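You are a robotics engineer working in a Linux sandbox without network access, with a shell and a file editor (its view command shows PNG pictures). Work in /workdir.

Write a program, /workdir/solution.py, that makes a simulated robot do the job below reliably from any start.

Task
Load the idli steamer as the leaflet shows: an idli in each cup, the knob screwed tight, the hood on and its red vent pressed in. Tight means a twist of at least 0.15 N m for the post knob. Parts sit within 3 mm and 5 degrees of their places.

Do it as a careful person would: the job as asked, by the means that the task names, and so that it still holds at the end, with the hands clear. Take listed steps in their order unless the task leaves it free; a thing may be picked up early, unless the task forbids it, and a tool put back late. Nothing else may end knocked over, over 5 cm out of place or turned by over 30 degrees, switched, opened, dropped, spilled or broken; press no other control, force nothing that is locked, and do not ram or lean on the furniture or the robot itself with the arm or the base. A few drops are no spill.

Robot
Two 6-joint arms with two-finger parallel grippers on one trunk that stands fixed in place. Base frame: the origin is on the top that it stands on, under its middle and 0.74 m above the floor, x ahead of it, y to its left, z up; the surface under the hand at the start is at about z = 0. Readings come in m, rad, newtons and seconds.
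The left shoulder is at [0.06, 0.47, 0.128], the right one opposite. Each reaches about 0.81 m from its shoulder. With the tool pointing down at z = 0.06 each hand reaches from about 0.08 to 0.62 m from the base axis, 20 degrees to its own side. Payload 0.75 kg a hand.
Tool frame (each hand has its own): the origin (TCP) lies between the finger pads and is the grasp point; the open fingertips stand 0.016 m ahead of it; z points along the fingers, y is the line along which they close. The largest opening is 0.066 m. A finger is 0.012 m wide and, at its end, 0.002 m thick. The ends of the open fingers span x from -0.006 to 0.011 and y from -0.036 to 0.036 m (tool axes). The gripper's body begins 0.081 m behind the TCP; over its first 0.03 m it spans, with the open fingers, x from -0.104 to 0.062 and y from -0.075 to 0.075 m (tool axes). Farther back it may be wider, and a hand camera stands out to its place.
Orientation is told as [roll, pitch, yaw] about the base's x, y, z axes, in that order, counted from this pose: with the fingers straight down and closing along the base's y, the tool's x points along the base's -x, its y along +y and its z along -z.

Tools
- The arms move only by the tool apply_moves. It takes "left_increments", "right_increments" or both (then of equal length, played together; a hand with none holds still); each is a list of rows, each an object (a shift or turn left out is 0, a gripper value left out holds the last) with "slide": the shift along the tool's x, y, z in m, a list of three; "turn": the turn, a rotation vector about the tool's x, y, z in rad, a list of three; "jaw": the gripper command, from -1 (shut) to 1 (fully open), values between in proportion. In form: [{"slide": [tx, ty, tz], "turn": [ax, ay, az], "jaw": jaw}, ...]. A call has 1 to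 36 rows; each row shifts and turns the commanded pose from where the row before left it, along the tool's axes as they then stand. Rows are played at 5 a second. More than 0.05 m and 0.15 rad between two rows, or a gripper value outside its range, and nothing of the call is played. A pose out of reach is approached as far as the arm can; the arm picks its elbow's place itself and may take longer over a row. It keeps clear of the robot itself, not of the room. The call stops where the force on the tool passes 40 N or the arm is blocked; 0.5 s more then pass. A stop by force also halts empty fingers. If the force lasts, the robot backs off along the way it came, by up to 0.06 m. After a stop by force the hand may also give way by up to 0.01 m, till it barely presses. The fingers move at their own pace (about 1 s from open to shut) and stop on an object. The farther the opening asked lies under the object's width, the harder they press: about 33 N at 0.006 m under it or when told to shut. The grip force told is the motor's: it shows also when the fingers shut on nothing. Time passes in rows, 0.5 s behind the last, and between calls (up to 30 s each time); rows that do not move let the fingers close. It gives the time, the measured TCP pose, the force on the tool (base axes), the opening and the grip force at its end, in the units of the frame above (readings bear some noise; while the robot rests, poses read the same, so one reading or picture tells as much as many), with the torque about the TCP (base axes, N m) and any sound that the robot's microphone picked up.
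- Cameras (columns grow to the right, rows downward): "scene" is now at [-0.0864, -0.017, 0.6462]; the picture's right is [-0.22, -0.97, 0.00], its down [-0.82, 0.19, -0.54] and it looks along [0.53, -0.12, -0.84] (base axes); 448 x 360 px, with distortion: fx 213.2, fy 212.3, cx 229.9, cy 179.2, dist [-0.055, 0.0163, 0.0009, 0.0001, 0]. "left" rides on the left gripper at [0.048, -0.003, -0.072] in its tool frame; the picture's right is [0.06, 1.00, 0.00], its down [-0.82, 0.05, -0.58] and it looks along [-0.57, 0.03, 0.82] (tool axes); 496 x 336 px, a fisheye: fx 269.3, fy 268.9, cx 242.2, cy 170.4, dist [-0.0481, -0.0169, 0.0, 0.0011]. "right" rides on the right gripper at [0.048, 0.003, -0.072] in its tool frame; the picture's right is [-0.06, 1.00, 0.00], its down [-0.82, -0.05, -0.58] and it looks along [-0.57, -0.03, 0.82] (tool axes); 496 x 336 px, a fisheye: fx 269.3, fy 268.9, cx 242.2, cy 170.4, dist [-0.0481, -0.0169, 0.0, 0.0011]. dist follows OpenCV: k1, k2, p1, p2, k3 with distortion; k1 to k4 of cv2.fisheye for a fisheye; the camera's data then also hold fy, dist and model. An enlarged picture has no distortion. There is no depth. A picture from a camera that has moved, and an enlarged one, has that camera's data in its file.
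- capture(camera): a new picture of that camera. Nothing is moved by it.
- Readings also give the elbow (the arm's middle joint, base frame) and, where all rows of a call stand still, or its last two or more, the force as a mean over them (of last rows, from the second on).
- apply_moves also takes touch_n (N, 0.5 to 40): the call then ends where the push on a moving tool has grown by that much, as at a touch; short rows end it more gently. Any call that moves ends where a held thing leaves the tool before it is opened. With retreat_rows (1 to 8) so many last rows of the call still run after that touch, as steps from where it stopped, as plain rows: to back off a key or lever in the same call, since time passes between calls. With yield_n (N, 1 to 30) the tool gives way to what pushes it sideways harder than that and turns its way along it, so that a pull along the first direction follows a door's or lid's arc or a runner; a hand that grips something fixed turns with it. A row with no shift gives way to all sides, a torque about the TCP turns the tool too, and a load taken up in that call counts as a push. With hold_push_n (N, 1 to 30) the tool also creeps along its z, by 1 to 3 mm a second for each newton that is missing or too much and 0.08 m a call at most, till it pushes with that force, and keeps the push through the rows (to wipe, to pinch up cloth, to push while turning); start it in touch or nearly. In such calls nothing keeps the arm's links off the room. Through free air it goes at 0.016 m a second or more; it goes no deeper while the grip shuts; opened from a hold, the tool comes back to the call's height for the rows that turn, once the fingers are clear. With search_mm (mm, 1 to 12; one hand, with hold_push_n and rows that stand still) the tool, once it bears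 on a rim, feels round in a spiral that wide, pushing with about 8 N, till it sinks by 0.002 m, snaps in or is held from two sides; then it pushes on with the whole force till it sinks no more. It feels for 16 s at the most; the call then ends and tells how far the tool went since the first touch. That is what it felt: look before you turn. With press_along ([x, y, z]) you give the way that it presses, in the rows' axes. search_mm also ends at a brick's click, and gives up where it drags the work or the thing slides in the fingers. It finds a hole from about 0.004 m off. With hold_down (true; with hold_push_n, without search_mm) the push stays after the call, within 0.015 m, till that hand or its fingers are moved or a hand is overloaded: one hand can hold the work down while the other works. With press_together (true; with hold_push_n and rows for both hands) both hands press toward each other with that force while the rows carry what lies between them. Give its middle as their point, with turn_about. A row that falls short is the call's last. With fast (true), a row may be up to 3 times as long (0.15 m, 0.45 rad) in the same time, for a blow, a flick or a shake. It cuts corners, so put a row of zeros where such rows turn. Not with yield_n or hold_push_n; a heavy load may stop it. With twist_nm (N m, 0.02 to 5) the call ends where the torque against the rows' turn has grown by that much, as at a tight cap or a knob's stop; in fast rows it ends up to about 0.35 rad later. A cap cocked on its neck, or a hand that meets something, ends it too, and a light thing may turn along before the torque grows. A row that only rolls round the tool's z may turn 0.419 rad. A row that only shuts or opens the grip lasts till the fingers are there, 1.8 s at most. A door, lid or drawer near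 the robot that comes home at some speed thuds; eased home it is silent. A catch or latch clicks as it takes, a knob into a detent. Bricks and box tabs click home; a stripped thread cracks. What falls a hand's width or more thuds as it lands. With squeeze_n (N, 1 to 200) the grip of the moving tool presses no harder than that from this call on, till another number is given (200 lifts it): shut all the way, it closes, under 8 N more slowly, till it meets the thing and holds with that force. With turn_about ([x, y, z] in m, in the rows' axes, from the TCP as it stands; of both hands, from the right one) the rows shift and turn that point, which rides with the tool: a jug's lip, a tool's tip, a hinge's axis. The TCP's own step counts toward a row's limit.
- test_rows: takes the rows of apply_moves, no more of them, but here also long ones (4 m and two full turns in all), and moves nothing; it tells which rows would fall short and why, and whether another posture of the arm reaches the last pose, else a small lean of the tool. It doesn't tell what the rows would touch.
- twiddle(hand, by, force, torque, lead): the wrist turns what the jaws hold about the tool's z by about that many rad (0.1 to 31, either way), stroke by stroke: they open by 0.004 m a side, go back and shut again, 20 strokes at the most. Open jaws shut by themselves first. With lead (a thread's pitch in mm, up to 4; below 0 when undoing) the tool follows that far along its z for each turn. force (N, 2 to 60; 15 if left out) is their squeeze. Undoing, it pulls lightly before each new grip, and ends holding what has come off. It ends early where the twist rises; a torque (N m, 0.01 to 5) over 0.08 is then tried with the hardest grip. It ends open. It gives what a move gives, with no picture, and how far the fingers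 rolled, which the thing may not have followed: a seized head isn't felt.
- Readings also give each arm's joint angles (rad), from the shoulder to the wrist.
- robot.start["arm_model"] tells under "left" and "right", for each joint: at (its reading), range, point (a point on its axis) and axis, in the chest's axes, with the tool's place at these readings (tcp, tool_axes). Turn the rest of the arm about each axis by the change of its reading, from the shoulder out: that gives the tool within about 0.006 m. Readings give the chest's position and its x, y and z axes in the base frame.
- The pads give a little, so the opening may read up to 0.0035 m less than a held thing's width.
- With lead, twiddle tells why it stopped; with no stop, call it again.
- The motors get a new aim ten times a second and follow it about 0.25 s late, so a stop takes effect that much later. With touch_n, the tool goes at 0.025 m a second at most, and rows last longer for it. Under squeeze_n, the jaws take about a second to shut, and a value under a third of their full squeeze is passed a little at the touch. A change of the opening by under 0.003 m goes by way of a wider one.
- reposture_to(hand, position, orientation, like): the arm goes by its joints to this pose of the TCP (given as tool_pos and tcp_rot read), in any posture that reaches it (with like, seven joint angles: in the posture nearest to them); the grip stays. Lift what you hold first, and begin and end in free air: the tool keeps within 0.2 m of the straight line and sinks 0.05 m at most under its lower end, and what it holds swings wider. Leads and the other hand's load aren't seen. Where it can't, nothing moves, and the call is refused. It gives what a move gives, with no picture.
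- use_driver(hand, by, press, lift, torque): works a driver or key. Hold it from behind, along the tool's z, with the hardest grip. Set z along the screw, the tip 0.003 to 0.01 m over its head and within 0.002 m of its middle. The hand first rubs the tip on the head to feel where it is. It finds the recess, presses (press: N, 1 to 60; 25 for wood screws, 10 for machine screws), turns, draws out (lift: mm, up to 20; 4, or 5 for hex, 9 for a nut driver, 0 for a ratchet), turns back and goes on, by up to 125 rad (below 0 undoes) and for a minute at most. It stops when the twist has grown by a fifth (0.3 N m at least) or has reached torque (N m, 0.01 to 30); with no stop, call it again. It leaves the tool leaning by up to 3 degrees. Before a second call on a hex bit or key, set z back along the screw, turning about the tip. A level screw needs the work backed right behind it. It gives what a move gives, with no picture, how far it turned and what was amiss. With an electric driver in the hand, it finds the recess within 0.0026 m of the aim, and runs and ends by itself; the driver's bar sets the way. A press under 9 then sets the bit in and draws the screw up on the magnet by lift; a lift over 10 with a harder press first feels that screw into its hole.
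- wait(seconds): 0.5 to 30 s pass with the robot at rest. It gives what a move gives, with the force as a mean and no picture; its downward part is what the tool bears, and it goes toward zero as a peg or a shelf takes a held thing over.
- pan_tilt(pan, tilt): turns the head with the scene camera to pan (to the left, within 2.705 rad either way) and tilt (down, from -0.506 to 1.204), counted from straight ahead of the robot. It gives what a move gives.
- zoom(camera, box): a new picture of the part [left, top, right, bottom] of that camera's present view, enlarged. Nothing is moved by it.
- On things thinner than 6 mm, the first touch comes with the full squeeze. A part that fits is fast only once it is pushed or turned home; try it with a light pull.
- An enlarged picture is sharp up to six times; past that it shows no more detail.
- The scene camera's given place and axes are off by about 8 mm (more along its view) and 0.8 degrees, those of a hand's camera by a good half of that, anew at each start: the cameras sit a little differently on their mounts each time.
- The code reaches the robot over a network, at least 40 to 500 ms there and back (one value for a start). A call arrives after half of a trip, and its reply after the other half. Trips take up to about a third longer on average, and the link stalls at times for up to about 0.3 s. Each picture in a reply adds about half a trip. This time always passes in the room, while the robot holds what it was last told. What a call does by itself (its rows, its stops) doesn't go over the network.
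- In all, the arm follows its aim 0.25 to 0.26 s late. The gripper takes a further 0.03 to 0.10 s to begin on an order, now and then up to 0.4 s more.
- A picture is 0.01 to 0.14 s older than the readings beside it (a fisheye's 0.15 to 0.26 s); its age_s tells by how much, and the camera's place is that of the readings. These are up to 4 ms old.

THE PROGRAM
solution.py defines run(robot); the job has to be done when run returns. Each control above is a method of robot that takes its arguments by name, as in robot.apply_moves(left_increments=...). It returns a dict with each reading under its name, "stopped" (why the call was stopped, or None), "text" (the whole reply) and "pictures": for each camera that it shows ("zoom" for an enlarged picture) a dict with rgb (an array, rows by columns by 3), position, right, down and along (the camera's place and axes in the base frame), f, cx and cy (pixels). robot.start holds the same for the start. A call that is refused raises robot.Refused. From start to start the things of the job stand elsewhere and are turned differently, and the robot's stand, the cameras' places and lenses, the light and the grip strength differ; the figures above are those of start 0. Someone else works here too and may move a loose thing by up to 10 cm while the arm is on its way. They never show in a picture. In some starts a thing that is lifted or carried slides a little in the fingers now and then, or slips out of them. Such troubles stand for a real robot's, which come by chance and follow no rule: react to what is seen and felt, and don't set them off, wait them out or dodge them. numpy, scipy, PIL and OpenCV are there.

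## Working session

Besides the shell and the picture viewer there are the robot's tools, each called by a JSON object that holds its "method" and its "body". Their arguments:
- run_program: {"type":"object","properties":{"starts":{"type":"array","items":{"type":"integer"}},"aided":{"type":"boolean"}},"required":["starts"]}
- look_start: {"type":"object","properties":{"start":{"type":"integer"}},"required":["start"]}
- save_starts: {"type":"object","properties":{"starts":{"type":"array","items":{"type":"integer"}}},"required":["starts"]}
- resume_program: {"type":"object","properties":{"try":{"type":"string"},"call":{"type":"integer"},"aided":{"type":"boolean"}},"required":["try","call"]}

Start 0 reads:
time_s: 0.0
left_tool_pos: [0.3953, 0.4698, 0.2032]
left_tcp_rot: [0.002, 0.014, 0.0]
left_ft_force: [-0.9, 0.2, 0.3]
left_moment: [0.03, -0.01, 0.01]
left_width: 0.0662
left_grasp_force: 0.0
left_joint angles: [0.002, -0.066, 0.0, 1.731, -0.002, 1.491, 0.002]
left_elbow: [0.0972, 0.4712, 0.4322]
right_tool_pos: [0.343, -0.4572, 0.317]
right_tcp_rot: [0.0, 0.014, 0.002]
right_ft_force: [0.9, -0.4, 0.5]
right_moment: [0.04, -0.02, 0.01]
right_width: 0.066
right_grasp_force: 0.1
right_joint angles: [0.045, -0.204, 0.0, 1.496, 0.0, 1.864, 0.042]
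right_elbow: [0.0556, -0.4681, 0.4326]
chest position: [0.0001, 0.0001, 0.1281]
chest axes: [[1.0, 0.0004, 0.0], [-0.0004, 1.0, 0.0], [0.0, 0.0, 1.0]]
head pan, tilt: [-0.227, 0.997]
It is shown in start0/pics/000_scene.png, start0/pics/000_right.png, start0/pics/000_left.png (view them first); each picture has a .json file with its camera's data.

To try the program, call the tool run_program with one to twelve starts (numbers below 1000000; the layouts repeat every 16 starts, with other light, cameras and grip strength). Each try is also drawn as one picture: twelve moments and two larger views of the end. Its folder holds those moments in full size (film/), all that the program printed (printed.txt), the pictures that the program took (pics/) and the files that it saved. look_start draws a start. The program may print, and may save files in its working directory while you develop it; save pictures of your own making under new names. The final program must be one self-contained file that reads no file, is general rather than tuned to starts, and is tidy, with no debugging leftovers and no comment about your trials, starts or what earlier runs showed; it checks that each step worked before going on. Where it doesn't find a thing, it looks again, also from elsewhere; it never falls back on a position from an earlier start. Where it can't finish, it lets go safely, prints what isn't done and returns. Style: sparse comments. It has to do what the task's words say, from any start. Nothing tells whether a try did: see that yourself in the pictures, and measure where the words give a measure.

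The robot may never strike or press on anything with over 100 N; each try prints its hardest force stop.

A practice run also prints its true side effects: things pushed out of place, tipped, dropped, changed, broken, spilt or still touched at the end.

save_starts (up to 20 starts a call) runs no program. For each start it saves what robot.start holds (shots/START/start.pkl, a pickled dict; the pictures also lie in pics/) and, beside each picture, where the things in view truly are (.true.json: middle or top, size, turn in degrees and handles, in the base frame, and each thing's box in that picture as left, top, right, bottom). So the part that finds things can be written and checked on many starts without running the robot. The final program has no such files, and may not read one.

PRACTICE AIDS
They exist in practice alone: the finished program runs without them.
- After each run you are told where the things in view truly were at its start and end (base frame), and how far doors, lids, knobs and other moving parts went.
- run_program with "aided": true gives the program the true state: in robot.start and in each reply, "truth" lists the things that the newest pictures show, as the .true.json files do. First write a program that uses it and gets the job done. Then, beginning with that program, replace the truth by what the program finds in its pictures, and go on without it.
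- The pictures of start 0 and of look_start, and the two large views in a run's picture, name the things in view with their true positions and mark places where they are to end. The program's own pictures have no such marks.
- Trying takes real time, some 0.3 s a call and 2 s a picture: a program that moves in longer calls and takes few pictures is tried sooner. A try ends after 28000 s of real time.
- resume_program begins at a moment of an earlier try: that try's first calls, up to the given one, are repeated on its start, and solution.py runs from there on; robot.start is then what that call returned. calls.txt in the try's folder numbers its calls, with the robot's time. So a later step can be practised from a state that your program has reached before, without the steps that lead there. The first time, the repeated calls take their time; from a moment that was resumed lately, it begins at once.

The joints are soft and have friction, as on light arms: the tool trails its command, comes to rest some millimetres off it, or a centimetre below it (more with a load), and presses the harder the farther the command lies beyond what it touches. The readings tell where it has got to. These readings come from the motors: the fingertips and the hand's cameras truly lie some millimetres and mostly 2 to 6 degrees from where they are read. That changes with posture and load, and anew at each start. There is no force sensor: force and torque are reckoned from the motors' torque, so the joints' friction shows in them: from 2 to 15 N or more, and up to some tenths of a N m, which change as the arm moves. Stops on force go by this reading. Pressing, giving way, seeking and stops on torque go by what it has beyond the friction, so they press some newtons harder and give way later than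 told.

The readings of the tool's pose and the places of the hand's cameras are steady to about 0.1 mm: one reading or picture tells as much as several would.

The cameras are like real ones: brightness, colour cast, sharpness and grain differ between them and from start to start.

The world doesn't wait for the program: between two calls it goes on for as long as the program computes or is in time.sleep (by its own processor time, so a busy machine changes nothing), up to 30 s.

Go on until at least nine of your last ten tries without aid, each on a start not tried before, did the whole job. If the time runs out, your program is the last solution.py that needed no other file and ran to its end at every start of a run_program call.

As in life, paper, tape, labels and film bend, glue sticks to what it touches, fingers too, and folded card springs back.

```bash
cd /workdir && ls -laR . | head -50 && cat start0/pics/*.json && nproc && free -g && python3 -c "import numpy, scipy, cv2, PIL, sys; print(sys.version, numpy.__version__, scipy.__version__, cv2.__version__, PIL.__version__)"
```

```text
.:
total 16
drwxr-xr-x  4 agent agent 4096 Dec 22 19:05 .
drwxr-xr-x 22 root  root  4096 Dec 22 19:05 ..
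drwxr-xr-x  2 agent agent 4096 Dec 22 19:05 pics
drwxr-xr-x  3 agent agent 4096 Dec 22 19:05 start0

./pics:
total 8
drwxr-xr-x 2 agent agent 4096 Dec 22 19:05 .
drwxr-xr-x 4 agent agent 4096 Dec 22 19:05 ..

./start0:
total 12
drwxr-xr-x 3 agent agent 4096 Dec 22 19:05 .
drwxr-xr-x 4 agent agent 4096 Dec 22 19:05 ..
drwxr-xr-x 2 agent agent 4096 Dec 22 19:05 pics

./start0/pics:
total 680
drwxr-xr-x 2 agent agent   4096 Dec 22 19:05 .
drwxr-xr-x 3 agent agent   4096 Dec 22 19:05 ..
-rw-r--r-- 1 agent agent    270 Jan  1  1970 000_left.json
-rw-r--r-- 1 agent agent 210668 Jan  1  1970 000_left.png
-rw-r--r-- 1 agent agent    274 Jan  1  1970 000_right.json
-rw-r--r-- 1 agent agent 228172 Jan  1  1970 000_right.png
-rw-r--r-- 1 agent agent    275 Jan  1  1970 000_scene.json
-rw-r--r-- 1 agent agent 230410 Jan  1  1970 000_scene.png
{"position": [0.3486, 0.4661, 0.2755], "right": [-0.0586, 0.9983, 0.0016], "down": [0.8244, 0.0475, 0.564], "along": [0.563, 0.0344, -0.8258], "f": 269.3, "cx": 242.2, "cy": 170.4, "fy": 268.9, "dist": [-0.0481, -0.0169, 0.0, 0.0011], "model": "fisheye", "age_s": 0.174}{"position": [0.2967, -0.4539, 0.3888], "right": [0.0595, 0.9982, -0.0013], "down": [0.8243, -0.0484, 0.5641], "along": [0.563, -0.0345, -0.8258], "f": 269.3, "cx": 242.2, "cy": 170.4, "fy": 268.9, "dist": [-0.0481, -0.0169, 0.0, 0.0011], "model": "fisheye", "age_s": 0.224}{"position": [-0.0864, -0.017, 0.6462], "right": [-0.2247, -0.9744, 0.0], "down": [-0.8185, 0.1887, -0.5426], "along": [0.5288, -0.1219, -0.84], "f": 213.2, "cx": 229.9, "cy": 179.2, "fy": 212.3, "dist": [-0.055, 0.0163, 0.0009, 0.0001, 0], "model": "radial", "age_s": 0.033}2
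               total        used        free      shared  buff/cache   available
Mem:               3           0           3           0           0           3
Swap:              0           0           0
3.13.15 (main, Aug  5 2026, 12:25:43) [GCC 15.3.0] 2.3.5 1.16.1 4.12.0 12.3.0
```

View /workdir/start0/pics/000_scene.png

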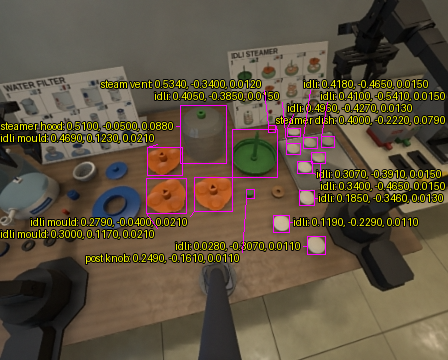

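View /workdir/start0/pics/000_right.png

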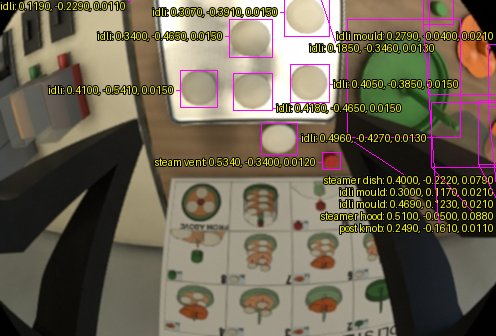

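View /workdir/start0/pics/000_left.png

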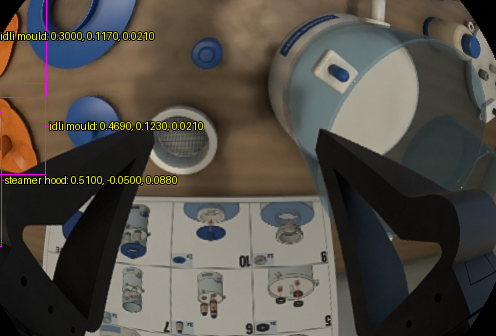

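{"method": "save_starts", "body": {"starts": [0,1,2,3,4,5,6,7,8,9,10,11,12,13,14,15]}}

```text
shots/0: start.pkl, pics/000_scene.true.json, pics/000_right.true.json, pics/000_left.true.json
shots/1: start.pkl, pics/000_scene.true.json, pics/000_right.true.json, pics/000_left.true.json
shots/2: start.pkl, pics/000_scene.true.json, pics/000_right.true.json, pics/000_left.true.json
shots/3: start.pkl, pics/000_scene.true.json, pics/000_right.true.json, pics/000_left.true.json
shots/4: start.pkl, pics/000_scene.true.json, pics/000_right.true.json, pics/000_left.true.json
shots/5: start.pkl, pics/000_scene.true.json, pics/000_right.true.json, pics/000_left.true.json
shots/6: start.pkl, pics/000_scene.true.json, pics/000_right.true.json, pics/000_left.true.json
shots/7: start.pkl, pics/000_scene.true.json, pics/000_right.true.json, pics/000_left.true.json
shots/8: start.pkl, pics/000_scene.true.json, pics/000_right.true.json, pics/000_left.true.json
shots/9: start.pkl, pics/000_scene.true.json, pics/000_right.true.json, pics/000_left.true.json
shots/10: start.pkl, pics/000_scene.true.json, pics/000_right.true.json, pics/000_left.true.json
shots/11: start.pkl, pics/000_scene.true.json, pics/000_right.true.json, pics/000_left.true.json
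shots/12: start.pkl, pics/000_scene.true.json, pics/000_right.true.json, pics/000_left.true.json
shots/13: start.pkl, pics/000_scene.true.json, pics/000_right.true.json, pics/000_left.true.json
shots/14: start.pkl, pics/000_scene.true.json, pics/000_right.true.json, pics/000_left.true.json
shots/15: start.pkl, pics/000_scene.true.json, pics/000_right.true.json, pics/000_left.true.json
```

{"method": "look_start", "body": {"start": 1}}

```text
time_s: 0.0
left_tool_pos: [0.3951, 0.4698, 0.2033]
left_tcp_rot: [0.001, 0.014, -0.005]
left_ft_force: [0.0, 0.4, -0.3]
left_moment: [-0.01, 0.02, 0.01]
left_width: 0.0657
left_grasp_force: 0.1
left_joint angles: [0.002, -0.066, 0.0, 1.731, -0.003, 1.491, -0.003]
left_elbow: [0.0999, 0.4711, 0.4303]
right_tool_pos: [0.336, -0.3864, 0.3042]
right_tcp_rot: [-0.005, 0.012, 0.0]
right_ft_force: [0.4, -0.6, 1.1]
right_moment: [-0.02, -0.01, 0.03]
right_width: 0.0661
right_grasp_force: 0.1
right_joint angles: [0.295, -0.197, 0.0, 1.532, 0.0, 1.82, 0.293]
right_elbow: [0.0598, -0.4721, 0.4341]
chest position: [0.0002, 0.0001, 0.1281]
chest axes: [[1.0, 0.0, 0.0], [0.0, 1.0, 0.0], [0.0, 0.0, 1.0]]
head pan, tilt: [-0.321, 0.948]
pictures: runs/002_start1/pics/000_scene.png, runs/002_start1/pics/000_right.png, runs/002_start1/pics/000_left.png
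```

```bash
cd /workdir && ls -R shots/0 runs; for c in scene right left; do cat shots/0/pics/000_$c.true.json; echo; done; python3 -c "
import pickle,pprint
d=pickle.load(open('shots/0/start.pkl','rb'))
for k,v in d.items():
    if k=='pictures':
        for c,p in v.items(): print(c,{a:(b if a!='rgb' else b.shape) for a,b in p.items()})
    else: print(k, repr(v))
"
```

```text
runs:
002_start1

runs/002_start1:
pics

runs/002_start1/pics:
000_left.json
000_left.png
000_right.json
000_right.png
000_scene.json
000_scene.png

shots/0:
pics
start.pkl

shots/0/pics:
000_left.json
000_left.png
000_left.true.json
000_right.json
000_right.png
000_right.true.json
000_scene.json
000_scene.png
000_scene.true.json
{"time_s": 0.0, "things": [{"name": "steamer dish", "centre": [0.4, -0.222, 0.079], "size": [0.178, 0.178, 0.157], "yaw": -95.0, "tilt": 0, "foot_top_z": [0.0, 0.157], "box": [232, 129, 277, 177]}, {"name": "idli mould", "centre": [0.279, -0.04, 0.021], "size": [0.138, 0.135, 0.042], "yaw": -90.0, "tilt": 0, "foot_top_z": [0.0, 0.042], "box": [194, 177, 232, 211]}, {"name": "idli", "centre": [0.307, -0.391, 0.015], "size": [0.053, 0.053, 0.022], "yaw": -17.0, "tilt": 0, "foot_top_z": [0.004, 0.027], "box": [297, 161, 312, 173]}, {"name": "idli", "centre": [0.185, -0.346, 0.013], "size": [0.053, 0.053, 0.022], "yaw": -63.0, "tilt": 9, "foot_top_z": [-0.003, 0.03], "box": [299, 190, 314, 205]}, {"name": "idli", "centre": [0.496, -0.427, 0.013], "size": [0.053, 0.053, 0.022], "yaw": 153.0, "tilt": 8, "foot_top_z": [-0.003, 0.029], "box": [287, 128, 300, 136]}, {"name": "idli mould", "centre": [0.3, 0.117, 0.021], "size": [0.138, 0.135, 0.042], "yaw": -55.0, "tilt": 0, "foot_top_z": [0.0, 0.042], "box": [146, 178, 186, 213]}, {"name": "idli", "centre": [0.119, -0.229, 0.011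], "size": [0.053, 0.053, 0.022], "yaw": -82.0, "tilt": 0, "foot_top_z": [0.0, 0.023], "box": [273, 215, 289, 232]}, {"name": "idli", "centre": [0.34, -0.465, 0.015], "size": [0.053, 0.053, 0.022], "yaw": -90.0, "tilt": 0, "foot_top_z": [0.004, 0.027], "box": [311, 152, 325, 163]}, {"name": "idli", "centre": [0.41, -0.541, 0.015], "size": [0.053, 0.053, 0.022], "yaw": 166.0, "tilt": 0, "foot_top_z": [0.004, 0.027], "box": [321, 136, 334, 147]}, {"name": "idli mould", "centre": [0.469, 0.123, 0.021], "size": [0.138, 0.135, 0.042], "yaw": -97.0, "tilt": 0, "foot_top_z": [0.0, 0.042], "box": [147, 147, 182, 175]}, {"name": "idli", "centre": [0.405, -0.385, 0.015], "size": [0.053, 0.053, 0.022], "yaw": 92.0, "tilt": 0, "foot_top_z": [0.004, 0.027], "box": [286, 143, 300, 154]}, {"name": "idli", "centre": [0.418, -0.465, 0.015], "size": [0.053, 0.053, 0.022], "yaw": -90.0, "tilt": 0, "foot_top_z": [0.004, 0.027], "box": [303, 137, 317, 148]}, {"name": "idli", "centre": [0.028, -0.307, 0.011], "size": [0.053, 0.053, 0.022], "yaw": -42.0, "tilt": 0, "foot_top_z": [0.0, 0.023], "box": [307, 236, 325, 254]}, {"name": "steamer hood", "centre": [0.51, -0.05, 0.088], "size": [0.169, 0.169, 0.176], "yaw": -90.0, "tilt": 0, "foot_top_z": [0.0, 0.176], "box": [180, 105, 226, 163]}, {"name": "post knob", "centre": [0.249, -0.161, 0.011], "size": [0.029, 0.028, 0.022], "yaw": 43.0, "tilt": 0, "foot_top_z": [0.0, 0.022], "box": [246, 189, 254, 198]}, {"name": "steam vent", "centre": [0.534, -0.34, 0.012], "size": [0.026, 0.026, 0.024], "yaw": -64.0, "tilt": 0, "foot_top_z": [0.0, 0.024], "box": [268, 125, 275, 132]}]}
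{"time_s": 0.0, "things": [{"name": "steamer dish", "centre": [0.4, -0.222, 0.079], "size": [0.178, 0.178, 0.157], "yaw": -95.0, "tilt": 0, "foot_top_z": [0.0, 0.157], "box": [347, 19, 460, 137]}, {"name": "idli mould", "centre": [0.279, -0.04, 0.021], "size": [0.138, 0.135, 0.042], "yaw": -90.0, "tilt": 0, "foot_top_z": [0.0, 0.042], "box": [429, -19, 509, 94]}, {"name": "idli", "centre": [0.307, -0.391, 0.015], "size": [0.053, 0.053, 0.022], "yaw": -17.0, "tilt": 0, "foot_top_z": [0.004, 0.027], "box": [284, -5, 329, 36]}, {"name": "idli", "centre": [0.185, -0.346, 0.013], "size": [0.053, 0.053, 0.022], "yaw": -63.0, "tilt": 9, "foot_top_z": [-0.003, 0.03], "box": [309, -75, 361, -36]}, {"name": "idli", "centre": [0.496, -0.427, 0.013], "size": [0.053, 0.053, 0.022], "yaw": 153.0, "tilt": 8, "foot_top_z": [-0.003, 0.029], "box": [261, 123, 297, 154]}, {"name": "idli mould", "centre": [0.3, 0.117, 0.021], "size": [0.138, 0.135, 0.042], "yaw": -55.0, "tilt": 0, "foot_top_z": [0.0, 0.042], "box": [488, 44, 516, 106]}, {"name": "idli", "centre": [0.119, -0.229, 0.011], "size": [0.053, 0.053, 0.022], "yaw": -82.0, "tilt": 0, "foot_top_z": [0.0, 0.023], "box": [374, -84, 430, -41]}, {"name": "idli", "centre": [0.34, -0.465, 0.015], "size": [0.053, 0.053, 0.022], "yaw": -90.0, "tilt": 0, "foot_top_z": [0.004, 0.027], "box": [229, 19, 272, 57]}, {"name": "idli", "centre": [0.41, -0.541, 0.015], "size": [0.053, 0.053, 0.022], "yaw": 166.0, "tilt": 0, "foot_top_z": [0.004, 0.027], "box": [180, 70, 217, 107]}, {"name": "idli mould", "centre": [0.469, 0.123, 0.021], "size": [0.138, 0.135, 0.042], "yaw": -97.0, "tilt": 0, "foot_top_z": [0.0, 0.042], "box": [478, 100, 514, 164]}, {"name": "idli", "centre": [0.405, -0.385, 0.015], "size": [0.053, 0.053, 0.022], "yaw": 92.0, "tilt": 0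, "foot_top_z": [0.004, 0.027], "box": [290, 64, 329, 102]}, {"name": "idli", "centre": [0.418, -0.465, 0.015], "size": [0.053, 0.053, 0.022], "yaw": -90.0, "tilt": 0, "foot_top_z": [0.004, 0.027], "box": [233, 73, 272, 110]}, {"name": "idli", "centre": [0.028, -0.307, 0.011], "size": [0.053, 0.053, 0.022], "yaw": -42.0, "tilt": 0, "foot_top_z": [0.0, 0.023]}, {"name": "steamer hood", "centre": [0.51, -0.05, 0.088], "size": [0.169, 0.169, 0.176], "yaw": -90.0, "tilt": 0, "foot_top_z": [0.0, 0.176], "box": [431, 102, 512, 167]}, {"name": "post knob", "centre": [0.249, -0.161, 0.011], "size": [0.029, 0.028, 0.022], "yaw": 43.0, "tilt": 0, "foot_top_z": [0.0, 0.022], "box": [423, -7, 453, 24]}, {"name": "steam vent", "centre": [0.534, -0.34, 0.012], "size": [0.026, 0.026, 0.024], "yaw": -64.0, "tilt": 0, "foot_top_z": [0.0, 0.024], "box": [322, 152, 340, 169]}]}
{"time_s": 0.0, "things": [{"name": "steamer dish", "centre": [0.4, -0.222, 0.079], "size": [0.178, 0.178, 0.157], "yaw": -95.0, "tilt": 0, "foot_top_z": [0.0, 0.157]}, {"name": "idli mould", "centre": [0.279, -0.04, 0.021], "size": [0.138, 0.135, 0.042], "yaw": -90.0, "tilt": 0, "foot_top_z": [0.0, 0.042]}, {"name": "idli", "centre": [0.307, -0.391, 0.015], "size": [0.053, 0.053, 0.022], "yaw": -17.0, "tilt": 0, "foot_top_z": [0.004, 0.027]}, {"name": "idli", "centre": [0.185, -0.346, 0.013], "size": [0.053, 0.053, 0.022], "yaw": -63.0, "tilt": 9, "foot_top_z": [-0.003, 0.03]}, {"name": "idli", "centre": [0.496, -0.427, 0.013], "size": [0.053, 0.053, 0.022], "yaw": 153.0, "tilt": 8, "foot_top_z": [-0.003, 0.029]}, {"name": "idli mould", "centre": [0.3, 0.117, 0.021], "size": [0.138, 0.135, 0.042], "yaw": -55.0, "tilt": 0, "foot_top_z": [0.0, 0.042], "box": [-30, -27, 46, 97]}, {"name": "idli", "centre": [0.119, -0.229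, 0.011], "size": [0.053, 0.053, 0.022], "yaw": -82.0, "tilt": 0, "foot_top_z": [0.0, 0.023]}, {"name": "idli", "centre": [0.34, -0.465, 0.015], "size": [0.053, 0.053, 0.022], "yaw": -90.0, "tilt": 0, "foot_top_z": [0.004, 0.027]}, {"name": "idli", "centre": [0.41, -0.541, 0.015], "size": [0.053, 0.053, 0.022], "yaw": 166.0, "tilt": 0, "foot_top_z": [0.004, 0.027]}, {"name": "idli mould", "centre": [0.469, 0.123, 0.021], "size": [0.138, 0.135, 0.042], "yaw": -97.0, "tilt": 0, "foot_top_z": [0.0, 0.042], "box": [-16, 83, 45, 174]}, {"name": "idli", "centre": [0.405, -0.385, 0.015], "size": [0.053, 0.053, 0.022], "yaw": 92.0, "tilt": 0, "foot_top_z": [0.004, 0.027]}, {"name": "idli", "centre": [0.418, -0.465, 0.015], "size": [0.053, 0.053, 0.022], "yaw": -90.0, "tilt": 0, "foot_top_z": [0.004, 0.027]}, {"name": "idli", "centre": [0.028, -0.307, 0.011], "size": [0.053, 0.053, 0.022], "yaw": -42.0, "tilt": 0, "foot_top_z": [0.0, 0.023]}, {"name": "steamer hood", "centre": [0.51, -0.05, 0.088], "size": [0.169, 0.169, 0.176], "yaw": -90.0, "tilt": 0, "foot_top_z": [0.0, 0.176], "box": [-34, 112, 1, 246]}, {"name": "post knob", "centre": [0.249, -0.161, 0.011], "size": [0.029, 0.028, 0.022], "yaw": 43.0, "tilt": 0, "foot_top_z": [0.0, 0.022]}, {"name": "steam vent", "centre": [0.534, -0.34, 0.012], "size": [0.026, 0.026, 0.024], "yaw": -64.0, "tilt": 0, "foot_top_z": [0.0, 0.024]}]}
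stopped None
text 'time_s: 0.0\nleft_tool_pos: [0.3953, 0.4698, 0.2032]\nleft_tcp_rot: [0.002, 0.014, 0.0]\nleft_ft_force: [-0.9, 0.2, 0.3]\nleft_moment: [0.03, -0.01, 0.01]\nleft_width: 0.0662\nleft_grasp_force: 0.0\nleft_joint angles: [0.002, -0.066, 0.0, 1.731, -0.002, 1.491, 0.002]\nleft_elbow: [0.0972, 0.4712, 0.4322]\nright_tool_pos: [0.343, -0.4572, 0.317]\nright_tcp_rot: [0.0, 0.014, 0.002]\nright_ft_force: [0.9, -0.4, 0.5]\nright_moment: [0.04, -0.02, 0.01]\nright_width: 0.066\nright_grasp_force: 0.1\nright_joint angles: [0.045, -0.204, 0.0, 1.496, 0.0, 1.864, 0.042]\nright_elbow: [0.0556, -0.4681, 0.4326]\nchest position: [0.0001, 0.0001, 0.1281]\nchest axes: [[1.0, 0.0004, 0.0], [-0.0004, 1.0, 0.0], [0.0, 0.0, 1.0]]\nhead pan, tilt: [-0.227, 0.997]'
time_s 0.0
left_tool_pos [0.3953, 0.4698, 0.2032]
left_tcp_rot [0.002, 0.014, 0.0]
left_ft_force [-0.9, 0.2, 0.3]
left_moment [0.03, -0.01, 0.01]
left_width 0.0662
left_grasp_force 0.0
left_joint angles [0.002, -0.066, 0.0, 1.731, -0.002, 1.491, 0.002]
left_elbow [0.0972, 0.4712, 0.4322]
right_tool_pos [0.343, -0.4572, 0.317]
right_tcp_rot [0.0, 0.014, 0.002]
right_ft_force [0.9, -0.4, 0.5]
right_moment [0.04, -0.02, 0.01]
right_width 0.066
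right_grasp_force 0.1
right_joint angles [0.045, -0.204, 0.0, 1.496, 0.0, 1.864, 0.042]
right_elbow [0.0556, -0.4681, 0.4326]
chest position [0.0001, 0.0001, 0.1281]
chest axes [[1.0, 0.0004, 0.0], [-0.0004, 1.0, 0.0], [0.0, 0.0, 1.0]]
head pan, tilt [-0.227, 0.997]
scene {'position': array([-0.0864, -0.017 ,  0.6462]), 'right': array([-0.2247, -0.9744,  0.    ]), 'down': array([-0.8185,  0.1887, -0.5426]), 'along': array([ 0.5288, -0.1219, -0.84  ]), 'f': 213.2, 'cx': 229.9, 'cy': 179.2, 'fy': 212.3, 'dist': array([-0.055 ,  0.0163,  0.0009,  0.0001,  0.    ]), 'model': 'radial', 'age_s': 0.033, 'rgb': (360, 448, 3)}
right {'position': array([ 0.2967, -0.4539,  0.3888]), 'right': array([ 0.0595,  0.9982, -0.0013]), 'down': array([ 0.8243, -0.0484,  0.5641]), 'along': array([ 0.563 , -0.0345, -0.8258]), 'f': 269.3, 'cx': 242.2, 'cy': 170.4, 'fy': 268.9, 'dist': array([-0.0481, -0.0169,  0.    ,  0.0011]), 'model': 'fisheye', 'age_s': 0.224, 'rgb': (336, 496, 3)}
left {'position': array([0.3486, 0.4661, 0.2755]), 'right': array([-0.0586,  0.9983,  0.0016]), 'down': array([0.8244, 0.0475, 0.564 ]), 'along': array([ 0.563 ,  0.0344, -0.8258]), 'f': 269.3, 'cx': 242.2, 'cy': 170.4, 'fy': 268.9, 'dist': array([-0.0481, -0.0169,  0.    ,  0.0011]), 'model': 'fisheye', 'age_s': 0.174, 'rgb': (336, 496, 3)}
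arm_model {'left': {'at': [0.00244, -0.06597, 0.0, 1.73154, -0.00122, 1.49051, 0.00209], 'range': [[-3.05433, 3.05433], [-1.81514, 1.22173], [0.0, 0.0], [0.03491, 3.10669], [-3.05433, 3.05433], [-1.8326, 2.19911], [-3.05433, 3.05433]], 'point': [[0.06, 0.47, -0.048], [0.06, 0.47, 0.0], [0.06, 0.47, 0.0], [0.0996, 0.4699, 0.3033], [0.2987, 0.4694, 0.2844], [0.3983, 0.4692, 0.2749], [0.3968, 0.4693, 0.1702]], 'axis': [[0.0, 0.0, -1.0], [0.0024, 1.0, 0.0], [0.0, 0.0, 0.0], [0.0024, 1.0, 0.0], [-0.9955, 0.0024, 0.0946], [0.0026, 1.0, 0.0013], [0.0144, -0.0013, 0.9999]], 'slides': [False, False, False, False, False, False, False], 'tcp': [0.3955, 0.4694, 0.0752], 'tool_axes': [[-0.9999, -0.0003, 0.0136], [-0.0003, 1.0, 0.0013], [-0.0136, 0.0013, -0.9999]]}, 'right': {'at': [0.04468, -0.20438, 0.0, 1.49522, 0.00087, 1.86454, 0.04259], 'range': [[-3.05433, 3.05433], [-1.81514, 1.22173], [0.0, 0.0], [0.03491, 3.10669], [-3.05433, 3.05433], [-1.8326, 2.19911], [-3.05433, 3.05433]], 'point': [[0.06, -0.47, -0.048], [0.06, -0.47, 0.0], [0.06, -0.47, 0.0], [0.0574, -0.4701, 0.3059], [0.2495, -0.4615, 0.3611], [0.3455, -0.4572, 0.3887], [0.344, -0.4572, 0.284]], 'axis': [[0.0, 0.0, 1.0], [-0.0447, 0.999, 0.0], [0.0, 0.0, 0.0], [-0.0447, 0.999, 0.0], [0.9601, 0.0429, 0.2762], [-0.0449, 0.999, 0.0008], [-0.014, 0.0002, -0.9999]], 'slides': [False, False, False, False, False, False, False], 'tcp': [0.3428, -0.4572, 0.189], 'tool_axes': [[-0.9999, -0.0015, 0.0132], [-0.0015, 1.0, 0.0002], [-0.0132, 0.0002, -0.9999]]}}
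```

```bash
cd /workdir && mkdir -p tmp && python3 -c "
import cv2,numpy as np
for g in range(4):
    ims=[cv2.resize(cv2.imread(f'shots/{i}/pics/000_scene.png'),None,fx=2,fy=2,interpolation=cv2.INTER_CUBIC) for i in range(g*4,g*4+4)]
    cv2.imwrite(f'tmp/m{g}.png',np.vstack([np.hstack(ims[:2]),np.hstack(ims[2:])]))
"
```

```text
(no output)
```

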